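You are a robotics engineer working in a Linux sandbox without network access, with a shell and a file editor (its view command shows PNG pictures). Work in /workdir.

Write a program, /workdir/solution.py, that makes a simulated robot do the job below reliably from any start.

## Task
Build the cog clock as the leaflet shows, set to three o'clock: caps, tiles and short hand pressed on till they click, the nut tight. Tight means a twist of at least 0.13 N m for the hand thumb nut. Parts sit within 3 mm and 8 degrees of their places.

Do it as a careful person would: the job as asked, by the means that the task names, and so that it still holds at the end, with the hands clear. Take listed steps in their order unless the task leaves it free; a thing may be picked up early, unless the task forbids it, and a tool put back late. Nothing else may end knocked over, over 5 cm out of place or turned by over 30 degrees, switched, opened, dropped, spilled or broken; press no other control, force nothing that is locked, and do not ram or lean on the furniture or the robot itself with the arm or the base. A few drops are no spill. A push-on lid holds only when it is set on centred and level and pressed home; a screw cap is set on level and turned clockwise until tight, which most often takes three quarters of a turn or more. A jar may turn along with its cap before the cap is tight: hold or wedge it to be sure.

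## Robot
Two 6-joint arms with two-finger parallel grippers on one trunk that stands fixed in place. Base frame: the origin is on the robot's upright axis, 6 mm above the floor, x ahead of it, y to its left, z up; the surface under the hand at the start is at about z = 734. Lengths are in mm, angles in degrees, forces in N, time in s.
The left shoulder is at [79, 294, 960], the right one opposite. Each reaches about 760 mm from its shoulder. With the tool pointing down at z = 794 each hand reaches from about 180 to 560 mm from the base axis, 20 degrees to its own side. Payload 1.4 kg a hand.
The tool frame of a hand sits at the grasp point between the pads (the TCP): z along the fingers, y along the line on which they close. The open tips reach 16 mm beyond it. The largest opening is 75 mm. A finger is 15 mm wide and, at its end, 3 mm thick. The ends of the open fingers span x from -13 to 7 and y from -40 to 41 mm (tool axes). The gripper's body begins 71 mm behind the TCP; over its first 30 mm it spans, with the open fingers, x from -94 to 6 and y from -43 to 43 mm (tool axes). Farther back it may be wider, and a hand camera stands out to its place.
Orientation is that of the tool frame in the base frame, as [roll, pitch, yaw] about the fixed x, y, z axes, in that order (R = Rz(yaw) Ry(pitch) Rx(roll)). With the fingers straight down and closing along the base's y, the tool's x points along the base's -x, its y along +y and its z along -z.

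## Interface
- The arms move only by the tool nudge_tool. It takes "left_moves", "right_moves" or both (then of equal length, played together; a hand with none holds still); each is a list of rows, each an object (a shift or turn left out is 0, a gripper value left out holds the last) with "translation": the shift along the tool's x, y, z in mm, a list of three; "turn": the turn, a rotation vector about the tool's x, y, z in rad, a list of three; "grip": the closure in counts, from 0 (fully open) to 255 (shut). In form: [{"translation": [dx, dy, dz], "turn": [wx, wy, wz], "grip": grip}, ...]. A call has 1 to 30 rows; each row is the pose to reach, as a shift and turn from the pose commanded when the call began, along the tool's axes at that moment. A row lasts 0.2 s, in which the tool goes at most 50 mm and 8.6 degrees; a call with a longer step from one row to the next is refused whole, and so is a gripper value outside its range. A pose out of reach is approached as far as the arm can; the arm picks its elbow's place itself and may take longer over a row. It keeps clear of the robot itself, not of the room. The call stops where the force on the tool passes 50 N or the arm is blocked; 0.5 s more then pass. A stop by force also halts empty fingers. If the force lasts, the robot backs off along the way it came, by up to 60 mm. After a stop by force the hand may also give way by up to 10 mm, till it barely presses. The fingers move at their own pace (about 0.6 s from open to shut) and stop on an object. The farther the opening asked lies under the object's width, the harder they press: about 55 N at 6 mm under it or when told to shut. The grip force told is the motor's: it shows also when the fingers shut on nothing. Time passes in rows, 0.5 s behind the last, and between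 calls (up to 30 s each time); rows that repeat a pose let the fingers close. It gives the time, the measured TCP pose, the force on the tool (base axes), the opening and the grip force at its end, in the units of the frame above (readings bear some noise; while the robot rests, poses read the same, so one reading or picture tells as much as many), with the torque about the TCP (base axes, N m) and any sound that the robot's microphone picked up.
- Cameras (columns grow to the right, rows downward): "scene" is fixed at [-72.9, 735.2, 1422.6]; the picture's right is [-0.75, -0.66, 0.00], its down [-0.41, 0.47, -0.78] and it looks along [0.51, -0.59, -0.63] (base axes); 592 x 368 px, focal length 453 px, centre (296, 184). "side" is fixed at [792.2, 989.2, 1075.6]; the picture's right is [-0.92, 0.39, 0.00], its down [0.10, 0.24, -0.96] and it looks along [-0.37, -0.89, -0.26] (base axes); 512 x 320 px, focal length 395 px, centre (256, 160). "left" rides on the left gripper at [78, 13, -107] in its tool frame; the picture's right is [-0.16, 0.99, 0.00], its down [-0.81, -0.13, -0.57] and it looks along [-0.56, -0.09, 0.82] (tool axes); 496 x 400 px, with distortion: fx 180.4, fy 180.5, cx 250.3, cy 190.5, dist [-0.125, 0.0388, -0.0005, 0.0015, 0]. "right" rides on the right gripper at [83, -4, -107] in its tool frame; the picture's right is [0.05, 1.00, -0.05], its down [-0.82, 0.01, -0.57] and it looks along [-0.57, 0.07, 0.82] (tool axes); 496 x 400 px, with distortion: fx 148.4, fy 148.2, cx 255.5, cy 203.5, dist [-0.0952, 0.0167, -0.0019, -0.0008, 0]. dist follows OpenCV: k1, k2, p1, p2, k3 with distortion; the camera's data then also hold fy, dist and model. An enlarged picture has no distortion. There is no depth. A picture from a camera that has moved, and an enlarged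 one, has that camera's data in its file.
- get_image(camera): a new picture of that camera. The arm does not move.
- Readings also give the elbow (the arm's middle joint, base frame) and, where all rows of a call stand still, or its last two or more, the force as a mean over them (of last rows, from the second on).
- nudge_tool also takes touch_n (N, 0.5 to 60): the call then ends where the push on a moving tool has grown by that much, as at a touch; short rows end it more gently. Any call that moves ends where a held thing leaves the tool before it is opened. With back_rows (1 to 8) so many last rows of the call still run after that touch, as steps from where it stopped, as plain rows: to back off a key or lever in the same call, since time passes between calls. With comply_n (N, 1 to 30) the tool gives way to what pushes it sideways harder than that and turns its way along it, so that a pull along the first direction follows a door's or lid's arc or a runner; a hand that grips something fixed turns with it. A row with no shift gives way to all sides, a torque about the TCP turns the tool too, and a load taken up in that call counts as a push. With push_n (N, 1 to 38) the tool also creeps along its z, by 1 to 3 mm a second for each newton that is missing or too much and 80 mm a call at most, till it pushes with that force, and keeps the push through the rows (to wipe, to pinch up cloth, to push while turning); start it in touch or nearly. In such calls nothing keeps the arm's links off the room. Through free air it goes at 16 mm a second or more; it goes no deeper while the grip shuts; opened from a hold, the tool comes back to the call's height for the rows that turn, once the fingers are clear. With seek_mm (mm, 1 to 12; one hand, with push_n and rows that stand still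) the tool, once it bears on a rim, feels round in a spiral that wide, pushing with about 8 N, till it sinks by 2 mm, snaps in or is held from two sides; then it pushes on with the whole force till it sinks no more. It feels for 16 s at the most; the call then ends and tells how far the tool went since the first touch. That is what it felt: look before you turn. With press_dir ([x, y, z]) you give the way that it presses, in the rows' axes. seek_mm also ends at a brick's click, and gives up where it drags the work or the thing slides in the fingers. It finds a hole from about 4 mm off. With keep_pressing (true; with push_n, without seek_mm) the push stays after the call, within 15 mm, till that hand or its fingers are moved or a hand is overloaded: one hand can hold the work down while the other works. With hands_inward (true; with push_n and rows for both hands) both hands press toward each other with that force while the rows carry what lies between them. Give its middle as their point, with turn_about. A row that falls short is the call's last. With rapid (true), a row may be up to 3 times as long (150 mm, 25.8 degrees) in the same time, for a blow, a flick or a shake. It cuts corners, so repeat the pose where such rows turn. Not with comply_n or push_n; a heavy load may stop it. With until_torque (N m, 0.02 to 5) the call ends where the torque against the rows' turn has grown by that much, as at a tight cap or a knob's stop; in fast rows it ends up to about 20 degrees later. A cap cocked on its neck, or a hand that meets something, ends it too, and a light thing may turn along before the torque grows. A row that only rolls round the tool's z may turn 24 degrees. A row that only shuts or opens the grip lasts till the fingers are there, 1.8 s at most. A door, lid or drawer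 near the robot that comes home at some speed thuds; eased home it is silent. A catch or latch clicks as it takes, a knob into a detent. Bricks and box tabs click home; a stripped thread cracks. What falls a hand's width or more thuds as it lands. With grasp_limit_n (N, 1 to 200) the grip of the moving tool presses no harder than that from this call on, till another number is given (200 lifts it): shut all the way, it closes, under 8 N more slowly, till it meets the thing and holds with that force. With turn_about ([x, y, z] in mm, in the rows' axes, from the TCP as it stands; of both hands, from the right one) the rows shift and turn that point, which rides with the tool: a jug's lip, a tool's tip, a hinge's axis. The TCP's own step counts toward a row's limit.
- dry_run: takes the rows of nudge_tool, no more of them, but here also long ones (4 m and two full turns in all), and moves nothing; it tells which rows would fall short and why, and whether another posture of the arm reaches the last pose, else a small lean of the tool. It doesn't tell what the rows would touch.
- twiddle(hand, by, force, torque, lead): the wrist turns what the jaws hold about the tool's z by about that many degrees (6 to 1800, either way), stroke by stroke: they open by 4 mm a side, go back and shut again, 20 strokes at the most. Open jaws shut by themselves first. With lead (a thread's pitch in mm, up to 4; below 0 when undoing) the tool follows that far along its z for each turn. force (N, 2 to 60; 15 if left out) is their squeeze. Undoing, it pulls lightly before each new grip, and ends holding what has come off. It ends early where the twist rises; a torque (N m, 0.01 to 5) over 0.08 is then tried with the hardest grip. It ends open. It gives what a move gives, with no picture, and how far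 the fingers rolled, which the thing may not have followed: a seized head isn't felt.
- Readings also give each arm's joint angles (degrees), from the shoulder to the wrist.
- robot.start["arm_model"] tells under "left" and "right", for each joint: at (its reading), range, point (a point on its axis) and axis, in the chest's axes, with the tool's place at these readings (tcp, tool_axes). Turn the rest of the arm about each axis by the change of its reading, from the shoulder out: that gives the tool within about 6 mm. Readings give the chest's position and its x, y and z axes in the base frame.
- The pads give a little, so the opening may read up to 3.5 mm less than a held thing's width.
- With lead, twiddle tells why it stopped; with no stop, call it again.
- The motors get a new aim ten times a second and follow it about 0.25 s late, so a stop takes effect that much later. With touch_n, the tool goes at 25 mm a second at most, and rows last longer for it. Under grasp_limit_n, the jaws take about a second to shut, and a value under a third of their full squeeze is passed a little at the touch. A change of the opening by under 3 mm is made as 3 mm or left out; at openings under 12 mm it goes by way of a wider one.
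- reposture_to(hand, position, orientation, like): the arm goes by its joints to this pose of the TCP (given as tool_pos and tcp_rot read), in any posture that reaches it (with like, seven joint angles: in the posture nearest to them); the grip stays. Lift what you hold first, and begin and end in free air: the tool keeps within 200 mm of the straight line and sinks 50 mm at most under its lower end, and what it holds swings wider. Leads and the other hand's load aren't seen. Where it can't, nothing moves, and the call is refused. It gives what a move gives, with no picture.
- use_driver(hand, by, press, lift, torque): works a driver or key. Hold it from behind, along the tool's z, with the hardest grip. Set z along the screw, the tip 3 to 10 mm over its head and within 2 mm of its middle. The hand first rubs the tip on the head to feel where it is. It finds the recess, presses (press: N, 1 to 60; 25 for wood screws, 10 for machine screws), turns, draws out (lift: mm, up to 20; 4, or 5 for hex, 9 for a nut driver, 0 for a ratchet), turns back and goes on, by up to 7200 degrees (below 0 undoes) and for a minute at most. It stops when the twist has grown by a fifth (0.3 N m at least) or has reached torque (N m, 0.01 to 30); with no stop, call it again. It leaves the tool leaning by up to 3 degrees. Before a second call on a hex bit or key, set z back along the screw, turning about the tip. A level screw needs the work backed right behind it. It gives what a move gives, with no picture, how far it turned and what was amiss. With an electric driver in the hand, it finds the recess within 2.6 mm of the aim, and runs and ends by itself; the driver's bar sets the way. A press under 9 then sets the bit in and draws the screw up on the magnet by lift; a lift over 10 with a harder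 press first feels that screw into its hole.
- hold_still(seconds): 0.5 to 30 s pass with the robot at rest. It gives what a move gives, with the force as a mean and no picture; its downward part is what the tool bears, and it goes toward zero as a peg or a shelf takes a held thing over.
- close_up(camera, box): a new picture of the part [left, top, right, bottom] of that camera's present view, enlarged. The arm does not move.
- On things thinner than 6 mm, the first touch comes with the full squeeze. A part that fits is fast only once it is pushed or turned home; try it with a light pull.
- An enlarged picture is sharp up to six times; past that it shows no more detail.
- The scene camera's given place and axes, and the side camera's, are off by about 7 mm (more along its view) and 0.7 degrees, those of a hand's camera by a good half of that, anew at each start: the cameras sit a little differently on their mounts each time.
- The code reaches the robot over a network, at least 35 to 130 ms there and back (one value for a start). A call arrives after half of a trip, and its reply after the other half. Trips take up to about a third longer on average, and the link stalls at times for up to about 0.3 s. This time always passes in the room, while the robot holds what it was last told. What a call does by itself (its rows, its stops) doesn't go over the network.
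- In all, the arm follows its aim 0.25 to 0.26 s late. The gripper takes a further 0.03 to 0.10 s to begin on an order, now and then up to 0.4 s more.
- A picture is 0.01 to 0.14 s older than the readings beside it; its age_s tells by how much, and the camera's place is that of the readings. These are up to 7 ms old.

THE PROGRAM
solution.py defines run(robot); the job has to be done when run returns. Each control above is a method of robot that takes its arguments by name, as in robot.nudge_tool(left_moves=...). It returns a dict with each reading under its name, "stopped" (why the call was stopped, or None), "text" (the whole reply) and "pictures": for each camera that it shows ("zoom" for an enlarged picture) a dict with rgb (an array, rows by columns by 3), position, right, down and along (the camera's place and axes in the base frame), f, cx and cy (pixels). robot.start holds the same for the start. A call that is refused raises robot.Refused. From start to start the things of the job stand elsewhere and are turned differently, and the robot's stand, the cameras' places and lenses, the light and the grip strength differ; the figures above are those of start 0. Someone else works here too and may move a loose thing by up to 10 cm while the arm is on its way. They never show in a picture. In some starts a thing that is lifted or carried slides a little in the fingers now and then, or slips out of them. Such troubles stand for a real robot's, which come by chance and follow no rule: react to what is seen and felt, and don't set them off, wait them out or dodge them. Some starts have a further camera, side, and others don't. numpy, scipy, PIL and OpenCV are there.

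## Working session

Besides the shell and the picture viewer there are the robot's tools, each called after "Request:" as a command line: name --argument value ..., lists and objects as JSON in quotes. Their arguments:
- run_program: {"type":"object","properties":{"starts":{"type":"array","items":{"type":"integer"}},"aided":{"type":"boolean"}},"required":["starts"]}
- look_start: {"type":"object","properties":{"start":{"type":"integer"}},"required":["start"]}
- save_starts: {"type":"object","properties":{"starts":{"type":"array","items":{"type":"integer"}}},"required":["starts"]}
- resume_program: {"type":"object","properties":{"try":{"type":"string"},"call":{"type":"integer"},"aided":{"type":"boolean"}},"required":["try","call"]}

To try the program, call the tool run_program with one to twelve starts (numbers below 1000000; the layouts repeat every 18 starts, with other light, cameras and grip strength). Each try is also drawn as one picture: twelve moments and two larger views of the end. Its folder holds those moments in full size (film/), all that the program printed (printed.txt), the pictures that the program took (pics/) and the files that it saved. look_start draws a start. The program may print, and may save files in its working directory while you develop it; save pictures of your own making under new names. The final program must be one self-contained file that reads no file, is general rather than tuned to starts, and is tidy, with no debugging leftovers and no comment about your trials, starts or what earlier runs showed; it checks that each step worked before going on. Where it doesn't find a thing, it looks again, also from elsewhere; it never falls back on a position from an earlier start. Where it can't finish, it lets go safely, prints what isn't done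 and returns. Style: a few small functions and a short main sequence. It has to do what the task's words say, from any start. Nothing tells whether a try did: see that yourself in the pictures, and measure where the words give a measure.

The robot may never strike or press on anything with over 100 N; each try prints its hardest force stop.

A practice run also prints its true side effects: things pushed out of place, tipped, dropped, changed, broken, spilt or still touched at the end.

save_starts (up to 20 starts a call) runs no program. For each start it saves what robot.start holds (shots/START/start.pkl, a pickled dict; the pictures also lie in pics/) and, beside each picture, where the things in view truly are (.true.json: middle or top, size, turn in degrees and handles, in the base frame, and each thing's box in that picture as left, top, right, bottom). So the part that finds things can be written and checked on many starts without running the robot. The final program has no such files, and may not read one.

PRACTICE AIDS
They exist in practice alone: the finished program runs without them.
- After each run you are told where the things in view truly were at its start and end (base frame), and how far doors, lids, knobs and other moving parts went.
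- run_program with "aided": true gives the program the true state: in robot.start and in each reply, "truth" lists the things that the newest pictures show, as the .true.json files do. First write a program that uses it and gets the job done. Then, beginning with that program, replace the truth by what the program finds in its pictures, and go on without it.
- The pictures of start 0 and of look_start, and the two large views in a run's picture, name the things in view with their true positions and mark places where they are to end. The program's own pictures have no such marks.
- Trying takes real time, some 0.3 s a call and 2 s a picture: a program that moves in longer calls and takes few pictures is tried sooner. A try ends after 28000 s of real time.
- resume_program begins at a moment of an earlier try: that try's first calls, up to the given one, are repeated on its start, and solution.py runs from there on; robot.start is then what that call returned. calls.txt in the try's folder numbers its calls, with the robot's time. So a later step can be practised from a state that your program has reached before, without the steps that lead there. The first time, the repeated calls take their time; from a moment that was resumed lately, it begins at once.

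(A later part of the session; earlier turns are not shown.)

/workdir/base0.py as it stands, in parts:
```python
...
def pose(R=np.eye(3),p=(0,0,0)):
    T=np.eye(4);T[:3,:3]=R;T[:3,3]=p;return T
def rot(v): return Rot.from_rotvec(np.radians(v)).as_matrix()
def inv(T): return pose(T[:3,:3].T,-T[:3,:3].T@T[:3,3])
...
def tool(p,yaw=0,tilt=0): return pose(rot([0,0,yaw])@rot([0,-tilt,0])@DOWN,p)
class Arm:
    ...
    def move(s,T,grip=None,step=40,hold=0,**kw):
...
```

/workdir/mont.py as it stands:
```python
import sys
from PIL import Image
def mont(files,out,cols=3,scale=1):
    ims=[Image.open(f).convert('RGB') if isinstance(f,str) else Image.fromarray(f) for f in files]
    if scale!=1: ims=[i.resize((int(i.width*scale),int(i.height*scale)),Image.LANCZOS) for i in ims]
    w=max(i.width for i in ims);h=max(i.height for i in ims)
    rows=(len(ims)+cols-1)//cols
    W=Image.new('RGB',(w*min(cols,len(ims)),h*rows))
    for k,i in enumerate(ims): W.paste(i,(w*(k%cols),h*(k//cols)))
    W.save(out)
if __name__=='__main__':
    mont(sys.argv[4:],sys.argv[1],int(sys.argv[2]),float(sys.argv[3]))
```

View /workdir/v/a.png

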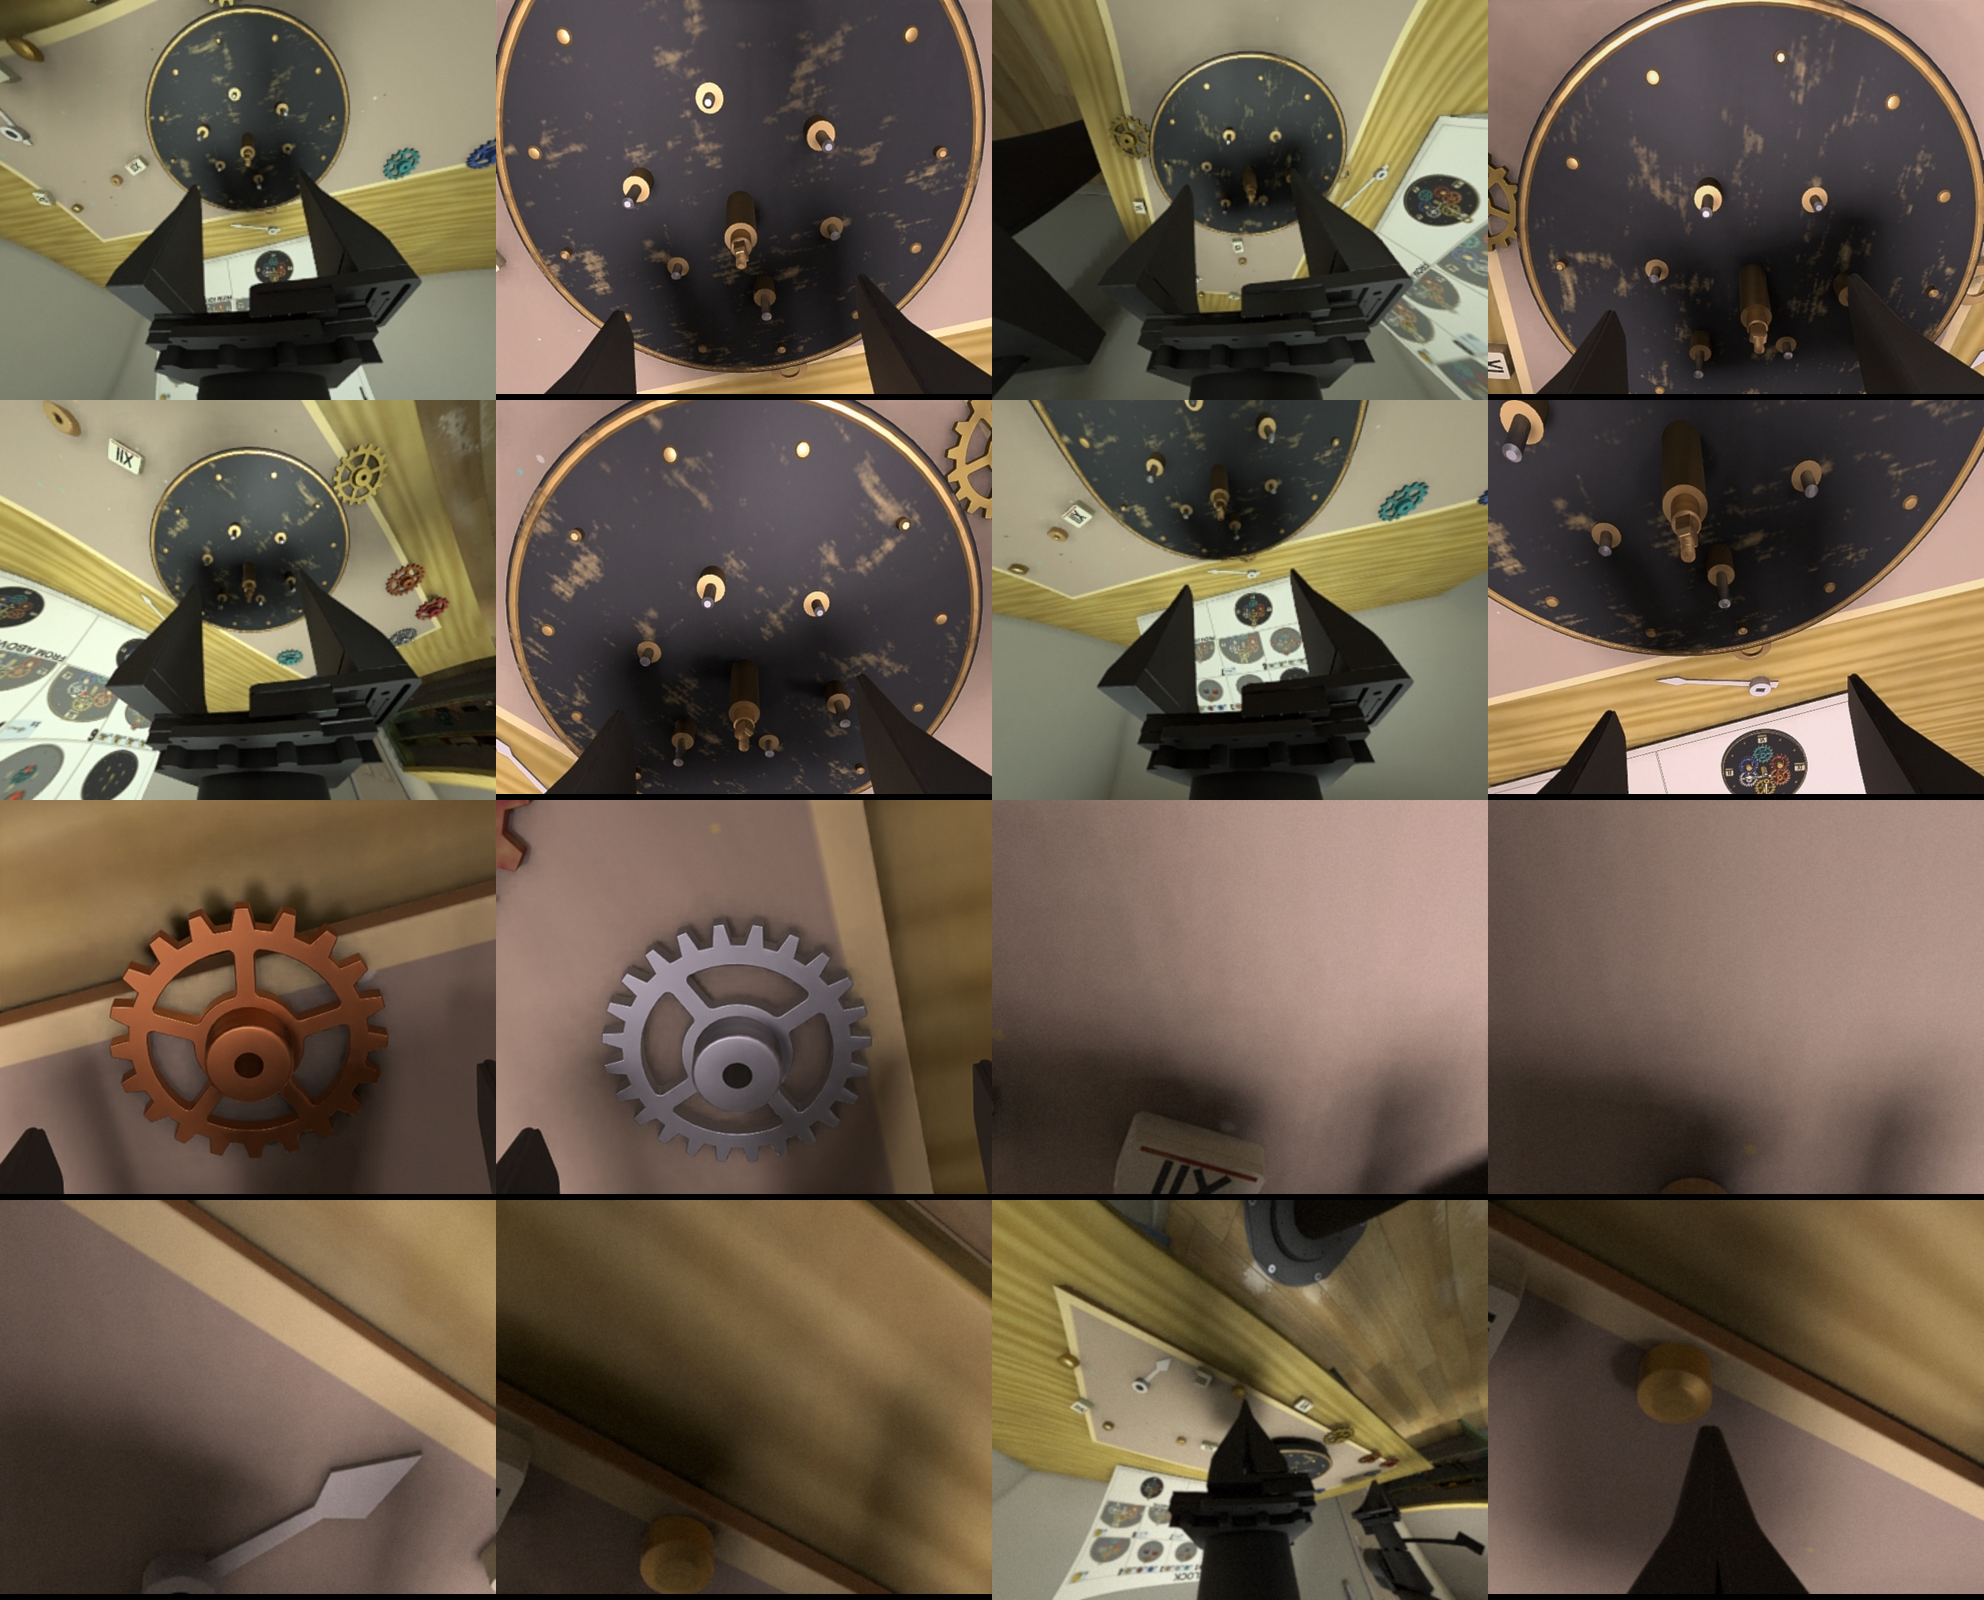

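```bash
cd /workdir; cat >> base0.py <<'EOF'
import cv2
def cam_pose(p): 
    R=np.column_stack([p['right'],p['down'],p['along']]); u,_,v=np.linalg.svd(R)
    return pose(u@v,p['position'])
def apply(T,P): return np.asarray(P,float)@T[:3,:3].T+T[:3,3]
D=[]
def look(a,centre,radius,tag=''):
    p=a.robot.start['pictures'][a.side]
    if not hasattr(a,'mount'):
        b=Arm(a.robot,a.side); a.mount=inv(b.T)@cam_pose(p)
    c=apply(inv(a.T@a.mount),centre)
    P=c+radius*np.array([[1,0,0],[-1,0,0],[0,.8,0],[0,-.8,0.]])
    K=np.array([[p['f'],0,p['cx']],[0,p['fy'],p['cy']],[0,0,1]])
    uv=cv2.projectPoints(P,np.zeros(3),np.zeros(3),K,np.array(p['dist']))[0][:,0]
    box=np.clip([*uv.min(0),*uv.max(0)],0,[496,400,496,400]).round().astype(int).tolist()
    r=a.robot.close_up(camera=a.side,box=box)
    D.append(dict(side=a.side,T=a.T,cmd=a.cmd,q=a.q,box=box,pic=r['pictures']['zoom'],tag=tag,truth=r.get('truth')))
    return D[-1]
def find(robot,name):
    return [t for t in robot.start['truth'] if name in t['name']]
EOF
cat base0.py > solution.py; cat >> solution.py <<'EOF'
def run(robot):
    L=Arm(robot,'left');R=Arm(robot,'right')
    C=np.array([475,127,790.])
    R.move(tool((250,-200,980)))
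    for d,yaw,tilt in [((20,0,110),0,0),((0,0,95),-90,0),((0,0,95),70,0),((-60,20,60),-20,10),((-20,90,55),-90,10),((-70,-50,55),40,10)]:
        L.move(tool(C+[d[0],d[1],110],yaw,tilt))
        L.move(tool(C+d,yaw,tilt),hold=2); look(L,C,150,'panel'); look(L,C+[0,0,20],65,'mid');  look(L,C+[0,0,50],30,'top')
        L.move(tool(C+[d[0],d[1],110],yaw,tilt))
    for n in ['copper','silver','teal','gold','red','blue']:
        t=find(robot,n)[0]; c=np.array(t['centre'])
        L.move(tool(c+[0,0,75],0,20 if c[0]>550 else 0),hold=2); look(L,c,45,n)
    L.move(tool((300,350,950)))
    for t in robot.start['truth']:
        if 'cog' in t['name'] or 'panel' in t['name']: continue
        c=np.array(t['centre'])
        for yaw in (0,70):
            R.move(tool(c+[0,0,65],yaw,12 if c[0]>500 else 0),hold=2); look(R,c,65 if 'clock hand' in t['name'] else 30,t['name'])
    pickle.dump(D,open('D.pkl','wb'))
EOF
```

```text
(no output)
```

Request:
run_program --starts '[6]' --aided true

```text
start 6: the program ran to its end; ended at 97 s after 86 calls; force stops 0; side effects: none; picture: runs/005_start6/film.png
truly, at the start (base frame, mm): copper cog wheel middle [345.0, 302.0, 765.0], turned -170.0 degrees; silver cog wheel middle [534.0, 346.0, 765.0], turned -102.0 degrees; teal cog wheel middle [613.0, 391.0, 765.0], turned -92.0 degrees; gold cog wheel middle [472.0, 288.0, 765.0], turned 10.0 degrees; red cog wheel middle [524.0, 430.0, 765.0], turned -119.0 degrees; blue cog wheel middle [367.0, 497.0, 765.0], turned 11.0 degrees; long clock hand middle [565.0, -89.0, 764.0], turned 121.0 degrees; arbor cap middle [305.0, -35.0, 754.0], turned 150.0 degrees; arbor cap middle [305.0, 15.0, 757.0], turned -83.0 degrees; number twelve tile middle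 [410.0, -182.0, 765.0], turned 127.0 degrees; number three tile middle [300.0, -77.0, 754.0], turned -34.0 degrees; number six tile middle [350.0, -238.0, 765.0], turned 42.0 degrees; number nine tile middle [393.0, -229.0, 765.0], turned 130.0 degrees; short clock hand middle [476.0, -88.0, 764.0], turned 28.0 degrees; hand thumb nut middle [368.0, -82.0, 765.0], turned -173.0 degrees; clock panel middle [485.0, 127.0, 805.0], turned -90.0 degrees
truly, at the end (base frame, mm): copper cog wheel middle [345.0, 302.0, 765.0], turned -170.0 degrees; silver cog wheel middle [534.0, 346.0, 765.0], turned -102.0 degrees; teal cog wheel middle [613.0, 391.0, 765.0], turned -92.0 degrees; gold cog wheel middle [472.0, 288.0, 765.0], turned 10.0 degrees; red cog wheel middle [524.0, 430.0, 765.0], turned -119.0 degrees; blue cog wheel middle [367.0, 497.0, 765.0], turned 11.0 degrees; long clock hand middle [565.0, -89.0, 764.0], turned 121.0 degrees; arbor cap middle [465.0, -159.0, 765.0], turned 167.0 degrees; arbor cap middle [305.0, -35.0, 754.0], turned 150.0 degrees; arbor cap middle [305.0, 15.0, 757.0], turned -83.0 degrees; number twelve tile middle [410.0, -182.0, 765.0], turned 127.0 degrees; number three tile middle [300.0, -77.0, 754.0], turned -34.0 degrees; number six tile middle [350.0, -238.0, 765.0], turned 42.0 degrees; number nine tile middle [393.0, -229.0, 765.0], turned 130.0 degrees; short clock hand middle [533.0, -7.0, 764.0], turned 31.0 degrees; hand thumb nut middle [368.0, -82.0, 765.0], turned -173.0 degrees
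```

```bash
cd /workdir; ls runs; python3 -c "
import pickle,glob;from mont import mont
D=pickle.load(open(sorted(glob.glob('runs/*/D.pkl'))[-1],'rb'))
mont([D[i]['pic']['rgb'] for i in (0,1,2,9,10,11,12,13,14)],'v/a.png',3)
mont([d['pic']['rgb'] for d in D[18:]],'v/b.png',5,0.8)"
```

```text
002_start0
004_start0
005_start6
```

View /workdir/v/a.png

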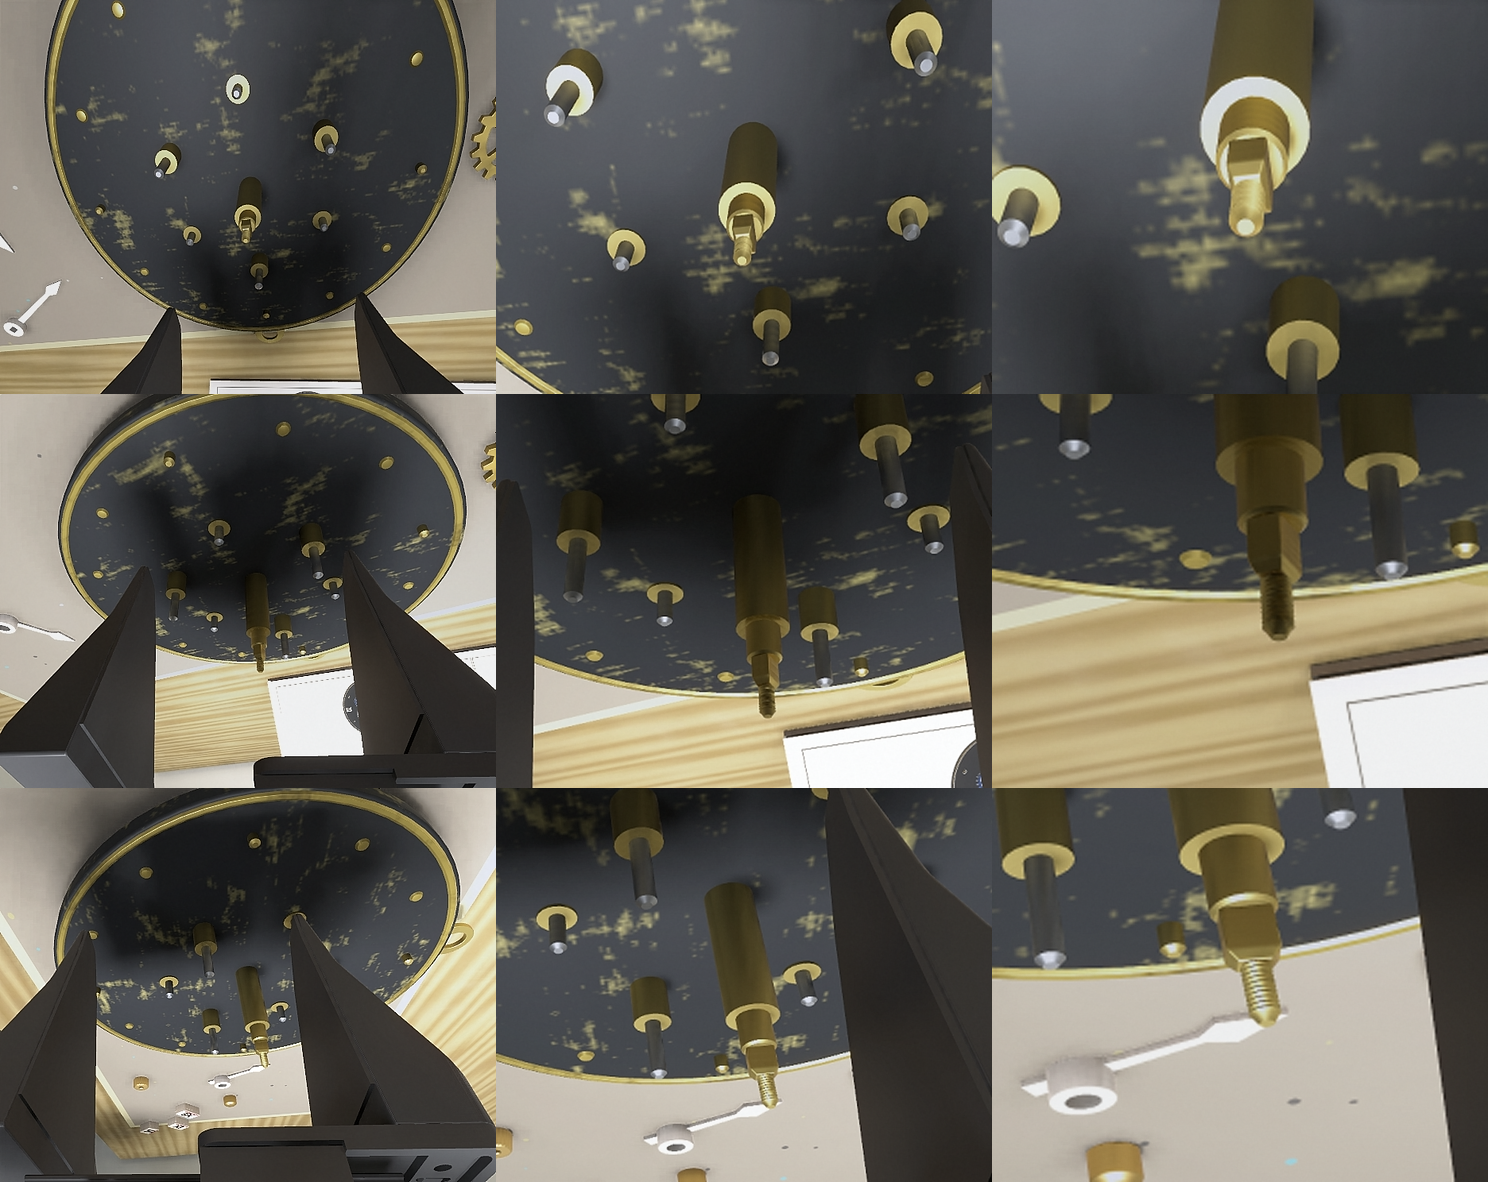

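View /workdir/v/b.png

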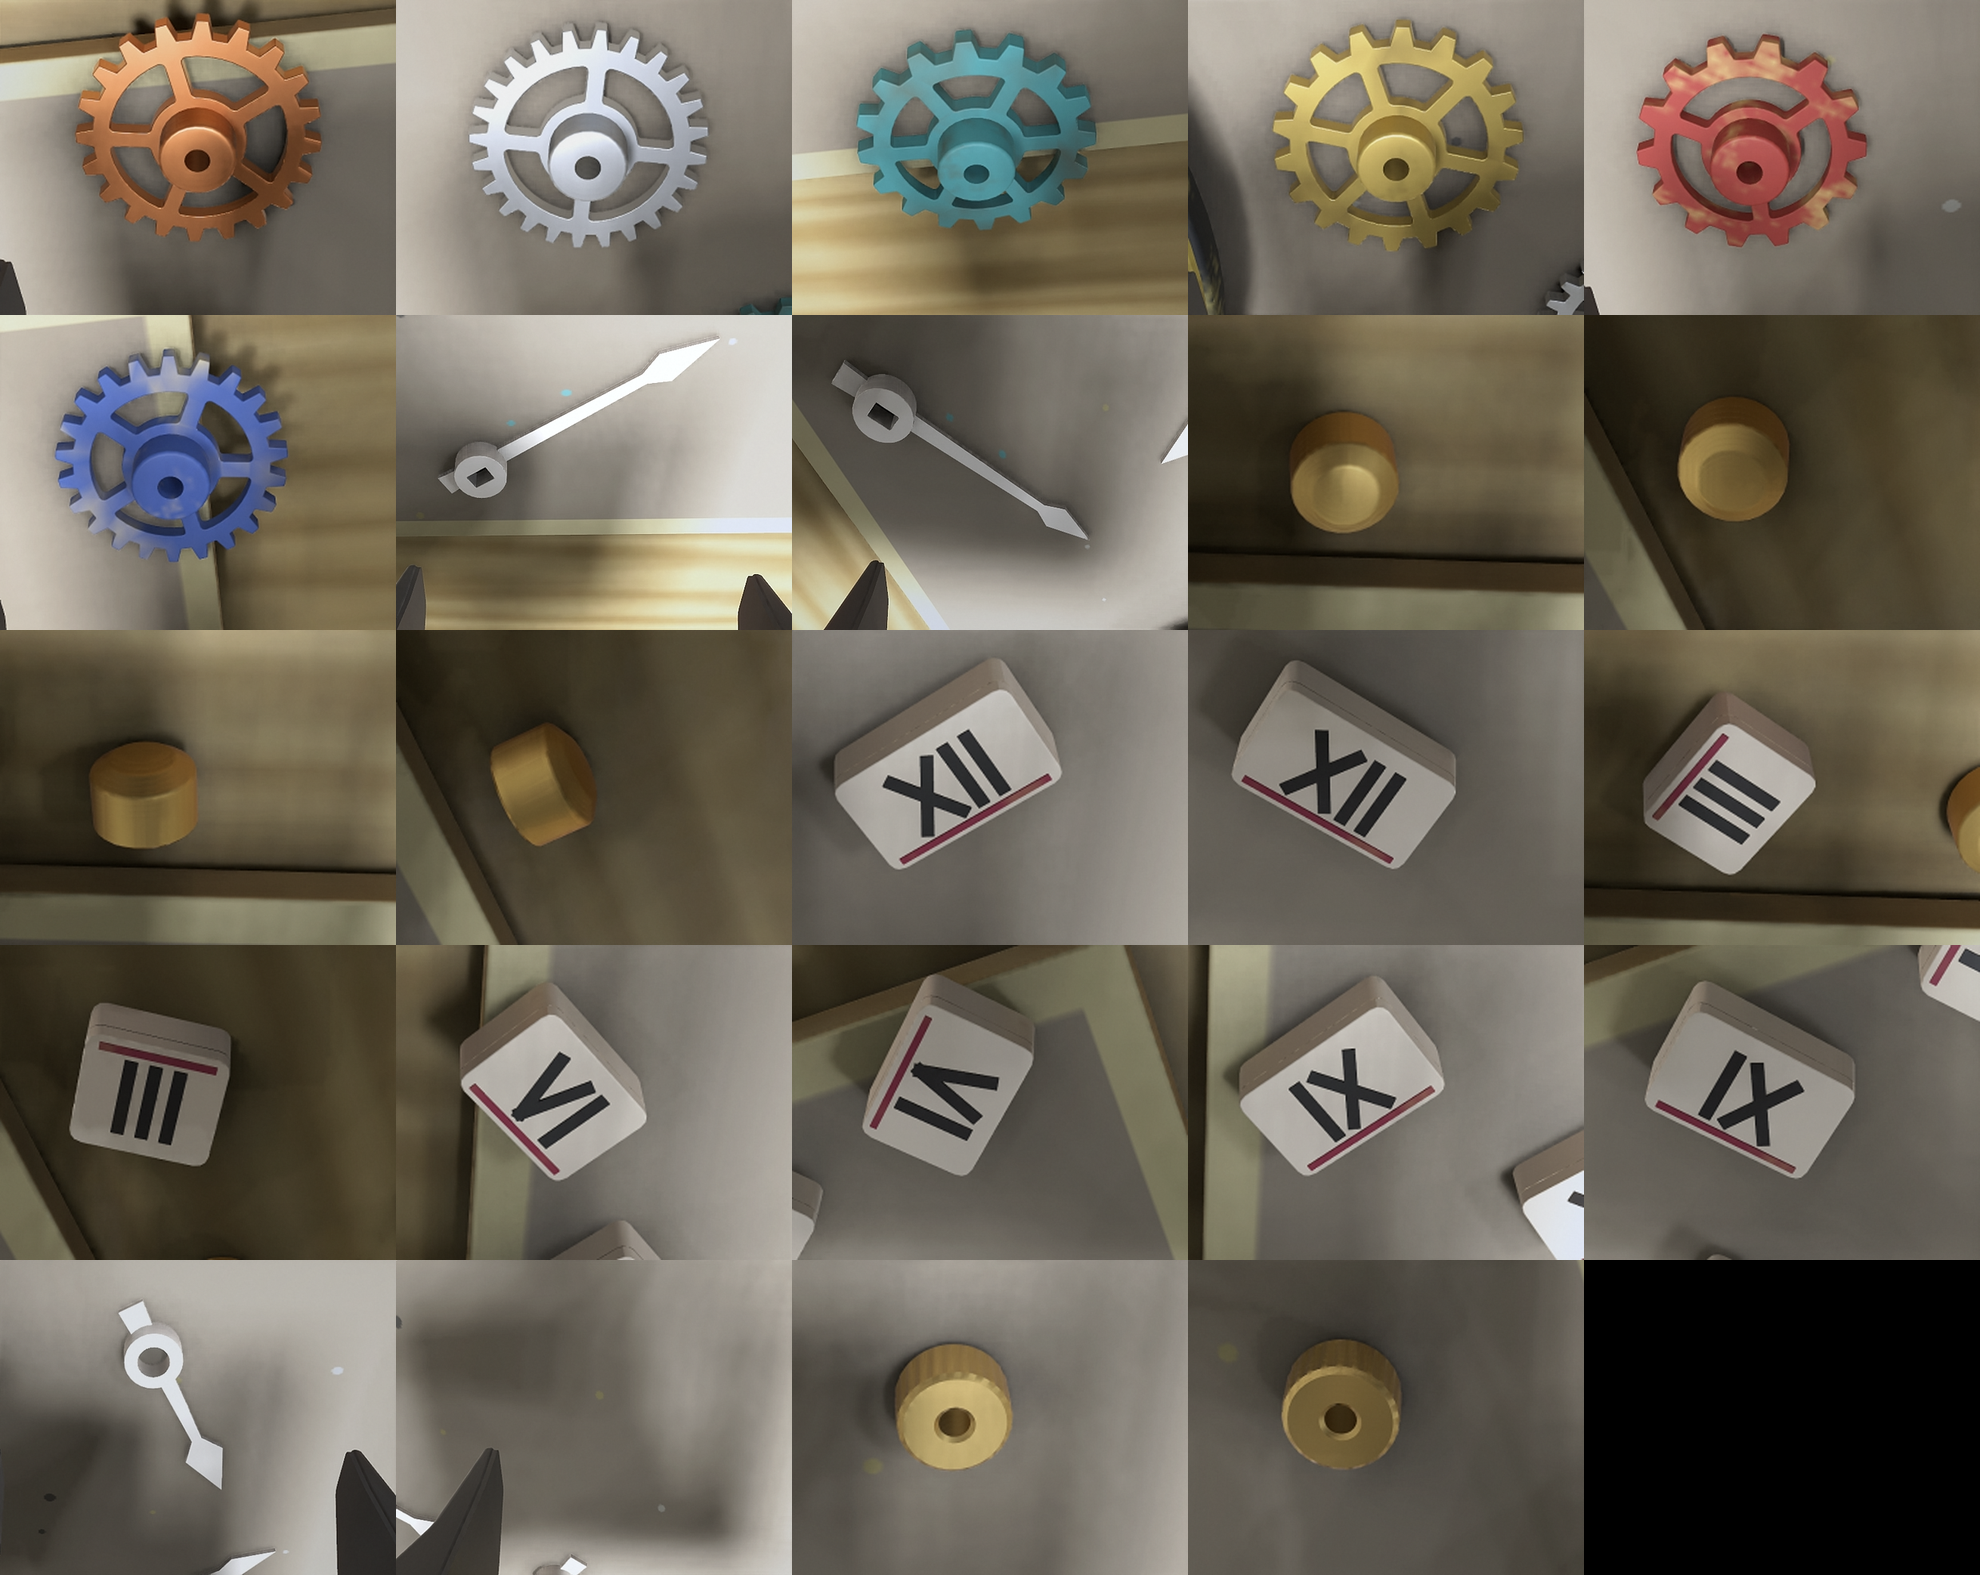

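```bash
cd /workdir
cat > ba0.py <<'EOF'
from base0 import *
from scipy.optimize import least_squares
D=pickle.load(open('runs/005_start6/D.pkl','rb'))
A={0:dict(h12=(266,315),h3=(100,211),h9=(422,169),h1=(202,304),h2=(144,272),h4=(81,116),h5=(118,9),h8=(417,59),h10=(387,247),h11=(330,296),c6=(238,89),c4=(167,162),c8=(326,138),c2=(191,235),c10=(322,220),c12=(260,271),t6=(236,94),t4=(158,174),t8=(331,149),t2=(190,243),t10=(323,227),t12=(259,287),s=(247,217),st=(246,241)),
9:dict(h6=(169,66),h9=(423,137),h12=(303,261),h5=(102,119),h4=(98,181),h7=(283,35),h8=(387,69),h1=(243,265),c6=(219,134),c8=(313,155),c4=(176,198),c2=(214,225),c10=(333,190),c12=(283,244),t6=(219,147),t8=(318,181),t4=(174,225),t2=(214,237),t10=(336,204),s=(258,240),st=(260,277)),
12:dict(h9=(254,55),h12=(408,172),h8=(146,85),h7=(93,147),h10=(362,57),h11=(416,109),h4=(175,255),c8=(205,156),c6=(169,194),c4=(212,241),c2=(280,219),t8=(209,186),t6=(169,207),t4=(214,263),t2=(283,231),s=(257,237),st=(266,278))}
names=sorted({k for a in A.values() for k in a if k[0]!='h'})
P0=pose(rot([0,0,-90]),[475,127,780])
def res(x):
    r=[]
    for j,(i,a) in enumerate(A.items()):
        p=D[i]['pic'];T=inv(cam_pose(p))@P0@pose(rot(x[6*j:6*j+3]),x[6*j+3:6*j+6])
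        for k,uv in a.items():
            if k[0]=='h':
                h=int(k[1:]);R_,z=(100,1) if h%3 else x[18:20]
                P=[R_*np.sin(h*np.pi/6),R_*np.cos(h*np.pi/6),z]
            else: P=x[20+3*names.index(k):][:3]
            c=apply(T,P); r+=list(c[:2]/c[2]*p['f']+[p['cx'],p['cy']]-uv)
    return r
x=np.zeros(20+3*len(names));x[18]=100
s=least_squares(res,x);print(np.std(s.fun));print(s.x[:18].reshape(3,6).round(1),s.x[18:20])
for i,n in enumerate(names): P=s.x[20+3*i:][:3];print(n,P.round(1),np.hypot(*P[:2]).round(1),np.degrees(np.arctan2(P[0],P[1])).round(1))
pickle.dump(s.x,open('ba0.pkl','wb'))
# rectified view
p=D[0]['pic'];T=inv(cam_pose(p))@P0@pose(rot(s.x[:3]),s.x[3:6])
for ang in (100,-100):
    r=np.arange(105,128,.5);c=apply(T,np.c_[r*np.sin(np.radians(ang)),r*np.cos(np.radians(ang)),r*0+1]);uv=(c[:,:2]/c[:,2:]*p['f']+[p['cx'],p['cy']]).astype('f')
    print(list(zip(r.tolist(),cv2.remap(p['rgb'],uv[None],None,1)[0,:,0].tolist()))[8:36])
EOF
python3 ba0.py
```

```text
0.8117762697182008
[[-2.4  0.8  0.4 -2.2 -5.1  6.6]
 [-1.3  0.5  0.6 -4.   1.9  0.7]
 [-3.   0.6  0.4 -0.3 -0.7  1.1]] [98.01476593  4.33916589]
c10 [-43.4  26.   -0.4] 50.6 -59.0
c12 [-0.  49.2 15.9] 49.2 -0.0
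c2 [44.6 26.3  0.3] 51.7 59.5
c4 [ 43.4 -24.5  12.9] 49.8 119.4
c6 [  0.1 -49.7   0.9] 49.7 179.8
c8 [-43.5 -24.5  12.4] 49.9 -119.4
s [ 0.4  0.6 39.5] 0.7 35.1
st [ 0.1  0.7 64.4] 0.7 10.7
t10 [-43.1  25.   11.7] 49.9 -59.9
t12 [-2.7 32.6 58.4] 32.7 -4.7
t2 [43.8 26.2 11. ] 51.0 59.1
t4 [ 43.6 -24.4  31.6] 50.0 119.2
t6 [  0.3 -49.5  11. ] 49.6 179.7
t8 [-43.5 -25.   32.2] 50.1 -119.8
[(109.0, 55), (109.5, 56), (110.0, 57), (110.5, 56), (111.0, 54), (111.5, 54), (112.0, 56), (112.5, 57), (113.0, 51), (113.5, 50), (114.0, 108), (114.5, 110), (115.0, 135), (115.5, 167), (116.0, 183), (116.5, 152), (117.0, 161), (117.5, 134), (118.0, 86), (118.5, 42), (119.0, 43), (119.5, 142), (120.0, 156), (120.5, 149), (121.0, 149), (121.5, 150), (122.0, 150), (122.5, 151)]
[(109.0, 48), (109.5, 48), (110.0, 49), (110.5, 49), (111.0, 48), (111.5, 48), (112.0, 49), (112.5, 47), (113.0, 49), (113.5, 79), (114.0, 100), (114.5, 111), (115.0, 157), (115.5, 160), (116.0, 149), (116.5, 142), (117.0, 124), (117.5, 81), (118.0, 57), (118.5, 11), (119.0, 95), (119.5, 156), (120.0, 133), (120.5, 136), (121.0, 135), (121.5, 132), (122.0, 130), (122.5, 128)]
```

```bash
cd /workdir; mkdir -p src; cat > src/a_geometry.py <<'EOF'
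"""Builds the cog clock: finds each part by its edges, then steers it onto its pin by sight and touch."""
import itertools

import cv2
import numpy as np
from scipy.optimize import least_squares
from scipy.spatial.transform import Rotation

X, Y, Z = np.eye(3)


# ---------------------------------------------------------------- poses (4 x 4, mm and degrees)

def shift(*offset):
    pose = np.eye(4)
    pose[:3, 3] = np.ravel(offset)
    return pose


def turn(vector):
    pose = np.eye(4)
    pose[:3, :3] = cv2.Rodrigues(np.radians(vector))[0]
    return pose


def turn_of(pose):
    return Rotation.from_matrix(pose[:3, :3]).as_rotvec(degrees=True)


def at(position, attitude):
    pose = np.eye(4)
    pose[:3, :3], pose[:3, 3] = attitude[:3, :3], position
    return pose


def inverse(pose):
    return at(-pose[:3, :3].T @ pose[:3, 3], pose.T)


def apply(pose, points):
    return np.asarray(points, float) @ pose[:3, :3].T + pose[:3, 3]


def norm(vectors):
    return np.linalg.norm(vectors, axis=-1)


def unit(vectors):
    return vectors / (norm(vectors)[..., None] + 1e-12)


def angle(a, b):
    return np.degrees(np.arccos(np.clip(unit(a) @ unit(b), -1, 1)))


def swing(a, b):
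    """The shortest turn that takes direction a to direction b."""
    axis = np.cross(a, b)
    return turn(unit(axis if norm(axis) > 1e-9 else np.cross(a, [.6, .7, .4])) * angle(a, b))


EOF
cat > src/b_edges.py <<'EOF'
# ---------------------------------------------------------------- shapes as tables of edge points

# A row holds: point, tangent, the normals of the two faces that meet there, kind, and polarity
# (1 where the picture is brighter on the left of the tangent, -1 where darker, 0 where it may be either).
RIDGE, GROOVE, OUTLINE = 0, 1, 2


def circle(radius=1.0, count=36):
    a = np.linspace(0, 2 * np.pi, count, endpoint=False)
    return radius / np.cos(np.pi / count) * np.c_[np.cos(a), np.sin(a)]


def rounded_box(length, width, radius):
    a = np.radians([q * 90 + d for q in range(4) for d in (0, 30, 60, 90)])
    corners = np.repeat([[1, 1], [-1, 1], [-1, -1], [1, -1]], 4, axis=0)
    return corners * [length / 2 - radius, width / 2 - radius] + radius * np.c_[np.cos(a), np.sin(a)]


def segment(a, b, normals, kind, polarity=0, step=1.6):
    count = max(1, round(norm(b - a) / step))
    return [[*(a + (b - a) * (i + .5) / count), *unit(b - a), *normals[0], *normals[1], kind, polarity]
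            for i in range(count)]


def flat(polygon, z, polarity=0, step=1.6):
    """Edges of a figure on a face that looks up; polygons run anticlockwise."""
    points = np.c_[polygon, np.full(len(polygon), z)]
    return np.array([row for a, b in zip(points, np.roll(points, -1, 0))
                     for row in segment(a, b, (Z, Z), RIDGE, polarity, step)])


def solid(polygon, profile, stands=False):
    """Edges of a body whose section is the polygon, scaled by a profile of (factor, height) from the foot up."""
    rings = np.array([np.c_[np.multiply(polygon, k), np.full(len(polygon), z)] for k, z in profile])
    after = np.roll(rings, -1, 1)
    walls = unit(np.cross((after - rings)[:-1], np.diff(rings, axis=0)))
    lid = np.tile(Z, (1, len(polygon), 1))
    faces = np.concatenate([lid if stands else -lid, walls, lid])
    rows = []
    for level, i in np.ndindex(rings.shape[:2]):
        kind = GROOVE if stands and level == 0 else RIDGE
        rows += segment(rings[level, i], after[level, i], faces[level:level + 2, i], kind)
        if level:
            rows += segment(rings[level - 1, i], rings[level, i], walls[level - 1, [i - 1, i]], OUTLINE)
    return np.array(rows)


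def moved(edges, pose):
    edges = edges.copy()
    edges[:, :12] = (edges[:, :12].reshape(-1, 3) @ pose[:3, :3].T).reshape(-1, 12)
    edges[:, :3] += pose[:3, 3]
    return edges


def behind(points, eye, posts):
    """Which points are hidden from the eye by upright cylinders (x, y, radius, foot, top)."""
    hidden = np.zeros(len(points), bool)
    ray = eye - points + 1e-9
    for x, y, radius, foot, top in posts:
        ends = (np.array([[foot + .2], [top - .2]]) - points[:, 2]) / ray[:, 2]
        first, last = np.clip(ends.min(0), 0, 1), np.clip(ends.max(0), 0, 1)
        offset = points[:, :2] - [x, y]
        nearest = np.clip(-(offset * ray[:, :2]).sum(1) / norm(ray[:, :2]) ** 2, first, last)
        hidden |= (last > first) & (norm(offset + nearest[:, None] * ray[:, :2]) < radius - .2)
    return hidden


class Shape:
    def __init__(self, edges, posts=()):
        self.edges, self.posts = np.vstack(edges), list(posts)

    def visible(self, eye):
        e = self.edges
        view = eye - e[:, :3]
        one, two = (view * e[:, 6:9]).sum(1) > 0, (view * e[:, 9:12]).sum(1) > 0
        e = e[np.choose(e[:, 12].astype(int), [one | two, one & two, one != two])]
        return e[~behind(e[:, :3], eye, self.posts)]


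EOF
cat > cal.py <<'EOF'
exec(open('src/a_geometry.py').read()); exec(open('src/b_edges.py').read())
import pickle
from mont import mont
class Pic:
    def __init__(s,p):
        u,_,v=np.linalg.svd(np.column_stack([p['right'],p['down'],p['along']]))
        s.pose=at(p['position'],u@v); s.f=p['f']; s.c=np.array([p['cx'],p['cy']])-.5; s.rgb=p['rgb']
        s.img=cv2.GaussianBlur(p['rgb'].astype('f'),(0,0),.8)
    def project(s,P): return P[...,:2]/P[...,2:]*s.f+s.c
    def sample(s,uv): return cv2.remap(s.img,uv.astype('f'),None,cv2.INTER_LINEAR,borderMode=cv2.BORDER_REPLICATE)
def proj(pic,e,T):
    P=apply(T,e[:,:3]); uv=pic.project(P); t=unit(pic.project(P+.01*e[:,3:6]@T[:3,:3].T)-uv)
    return uv,np.c_[t[:,1],-t[:,0]],t
def search(pic,e,T,reach):
    uv,n,t=proj(pic,e,T)
    d=np.arange(-reach-1,reach+1.01,.5)
    line=uv[:,None]+d[:,None]*n[:,None]
    prof=sum(pic.sample(line+k*t[:,None]) for k in (-1.2,0,1.2))/3
    g=prof[:,2:]-prof[:,:-2]; d=d[1:-1]
    m=norm(g)/(prof.mean((1,2))[:,None]+20)
    m*=(g.sum(2)*e[:,13:14]>=0)
    pk=np.zeros_like(m);pk[:,1:-1]=(m[:,1:-1]>=m[:,2:])&(m[:,1:-1]>m[:,:-2])
    k=np.argmax(pk*np.sqrt(m)*np.exp(-(d/reach)**2),1); i=np.arange(len(k)); ok=k>0;k=np.maximum(k,1)
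    a,b,c=m[i,k-1],m[i,k],m[i,k+1]
    off=d[k]+.25*(a-c)/np.minimum(a-2*b+c,-1e-9)*ok
    ok&=(uv>2).all(1)&(uv<np.array(pic.rgb.shape[1::-1])-3).all(1)
    return uv+off[:,None]*n,n,ok*np.clip(b/.1,0,1),off
def visidx(sh,eye):
    s2=Shape([np.c_[sh.edges,np.arange(len(sh.edges))]],sh.posts); return s2.visible(eye)[:,-1].astype(int)
def calib(build,par,views,groups,poses,reaches,free=None,sig=.5,rsig=30):
    """views: pics; groups: pose index of each; poses camera<-model"""
    keys=list(par) if free is None else free
    for reach in reaches:
        sh=build(**par); dP=[]
        for k in keys:
            for h in (1e-4,-1e-4):
                e2=build(**{**par,k:par[k]+h}).edges
                if len(e2)==len(sh.edges): dP.append((e2[:,:3]-sh.edges[:,:3])/h);break
            else: dP.append(0*sh.edges[:,:3]); par[k]+=.003
        n=len(keys)+6*len(poses); H=np.diag([1/sig**2]*len(keys)+([1/rsig**2]*3+[1e-4]*3)*len(poses)); b=np.zeros(n); st=[]
        for pic,g in zip(views,groups):
            T=poses[g]; idx=visidx(sh,inverse(T)[:3,3]); e=sh.edges[idx]
            tgt,nn,w,off=search(pic,e,T,reach)
            P=apply(T,e[:,:3]); G=(np.c_[nn,-(nn*P[:,:2]).sum(1)/P[:,2]]*pic.f/P[:,2:])@T[:3,:3]
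            J=np.zeros((len(e),n))
            for j in range(len(keys)): J[:,j]=(G*dP[j][idx]).sum(1)
            J[:,len(keys)+6*g:][:,:6]=np.c_[np.radians(np.cross(e[:,:3],G)),G]
            st.append(np.median(abs(off[w>.3]))); w=w/(1+(off/(reach/4))**2)**2
            H+=J.T@(J*w[:,None]); b+=J.T@(w*off)
        x=np.linalg.solve(H,b)
        for j,k in enumerate(keys): par[k]+=x[j]
        for g in range(len(poses)): y=x[len(keys)+6*g:]; poses[g]=poses[g]@at(y[3:6],turn(y[:3]))
    return np.round(st,2)
def draw(pic,sh,T,k=1):
    im=cv2.resize(pic.rgb,None,fx=k,fy=k,interpolation=cv2.INTER_CUBIC)
    for u in (pic.project(apply(T,sh.visible(inverse(T)[:3,3])[:,:3]))+.5)*k:
        if 0<=u[0]<im.shape[1] and 0<=u[1]<im.shape[0]: im[int(u[1]),int(u[0])]=(0,255,0); 
    return im
def show(par): return ', '.join(f'{k}={v:.2f}' for k,v in par.items())
EOF
cat > cal_panel.py <<'EOF'
from cal import *
D=pickle.load(open('runs/005_start6/D.pkl','rb')); x=pickle.load(open('ba0.pkl','rb'))
def hour(h,r): return shift(r*np.sin(h*np.pi/6),r*np.cos(h*np.pi/6),0)
def build(ri,zi,ro,zo,rs,sr,sz,rp,pr,pz,pr2,pz2,cr,lo,hi,ar,ar2,lt,ht,ch,r1,z1,r2,z2,kx,ky,z3,r4,z4):
    E=[flat(circle(ri,120),zi,-1,9),flat(circle(ro,120),zo,1,9)];posts=[(0,0,r1,0,z1),(0,0,r2,z1,z2),(0,0,3,z2,z3),(0,0,r4,z3,z4)]
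    for h in range(12):
        if h%3: E.append(moved(flat(circle(sr,12),0,1),hour(h,rs)))
        else: E.append(moved(solid(circle(1,12),[(pr,0),(pr,pz),(pr2,pz2)],True),hour(h,rp)))
    for h in range(0,12,2):
        z,t=(lo,lt) if h%4 else (hi,ht); H=hour(h,50)
        E+=[moved(flat(circle(cr,24),z,1),H),moved(solid(circle(1,12),[(ar,z),(ar,t-ch),(ar2,t)],True),H)]
        posts+=[(*H[:2,3],ar,z,t),(*H[:2,3],cr,0,z)]
    E+=[solid(circle(1,24),[(r1,0),(r1,z1)],True),solid(circle(1,24),[(r2,z1),(r2,z2)],True),solid(np.array([[1,1],[-1,1],[-1,-1],[1,-1]])*[kx,ky],[(1,z2+.7),(1,z3)],True),solid(circle(1,12),[(r4,z3+1),(r4,z4-1),(.9,z4)],True)]
    return Shape(E,posts)
par=dict(ri=113.8,zi=.5,ro=117.8,zo=1,rs=100,sr=3,sz=0,rp=98,pr=2.5,pz=4,pr2=1.2,pz2=5.2,cr=6,lo=1,hi=13,ar=2.5,ar2=1.2,lt=11,ht=32,ch=1.2,r1=6.5,z1=39.5,r2=4.2,z2=47.5,kx=2.3,ky=3.5,z3=55,r4=1.9,z4=64.5)
if __name__=='__main__':
    V=[Pic(d['pic']) for d in D[:18]]
    P0=at([475,127,780],turn([0,0,-90]))
    ids=[0,1,2,9,10,11,12,13,14]
    poses=[inverse(V[i].pose)@P0@at(x[6*j+3:6*j+6],turn(x[6*j:6*j+3])) for j,i in enumerate((0,9,12))]
    print(calib(build,par,[V[i] for i in ids],[0,0,0,1,1,1,2,2,2],poses,[6,4,3],free=[]))
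    print(calib(build,par,[V[i] for i in ids],[0,0,0,1,1,1,2,2,2],poses,[6,5,4,4,3,3,2,2,2,2]))
    print(show(par))
    mont([draw(V[i],build(**par),poses[g],2)[150:750,200:800] for i,g in ((0,0),(1,0),(2,0),(10,1),(11,1),(14,2))],'v/a.png',3)
EOF
python3 cal_panel.py
```

```text
[0.57 0.89 1.16 0.69 0.95 1.05 0.84 1.18 1.4 ]
[0.21 0.16 0.26 0.39 0.52 0.4  0.26 0.32 0.44]
ri=113.97, zi=0.03, ro=117.89, zo=-0.34, rs=100.12, sr=2.94, sz=0.00, rp=98.05, pr=2.45, pz=4.76, pr2=1.28, pz2=5.53, cr=6.00, lo=1.01, hi=13.93, ar=2.45, ar2=1.39, lt=10.60, ht=31.71, ch=-0.01, r1=6.96, z1=39.90, r2=4.50, z2=47.47, kx=2.24, ky=3.46, z3=55.30, r4=1.98, z4=64.34
```

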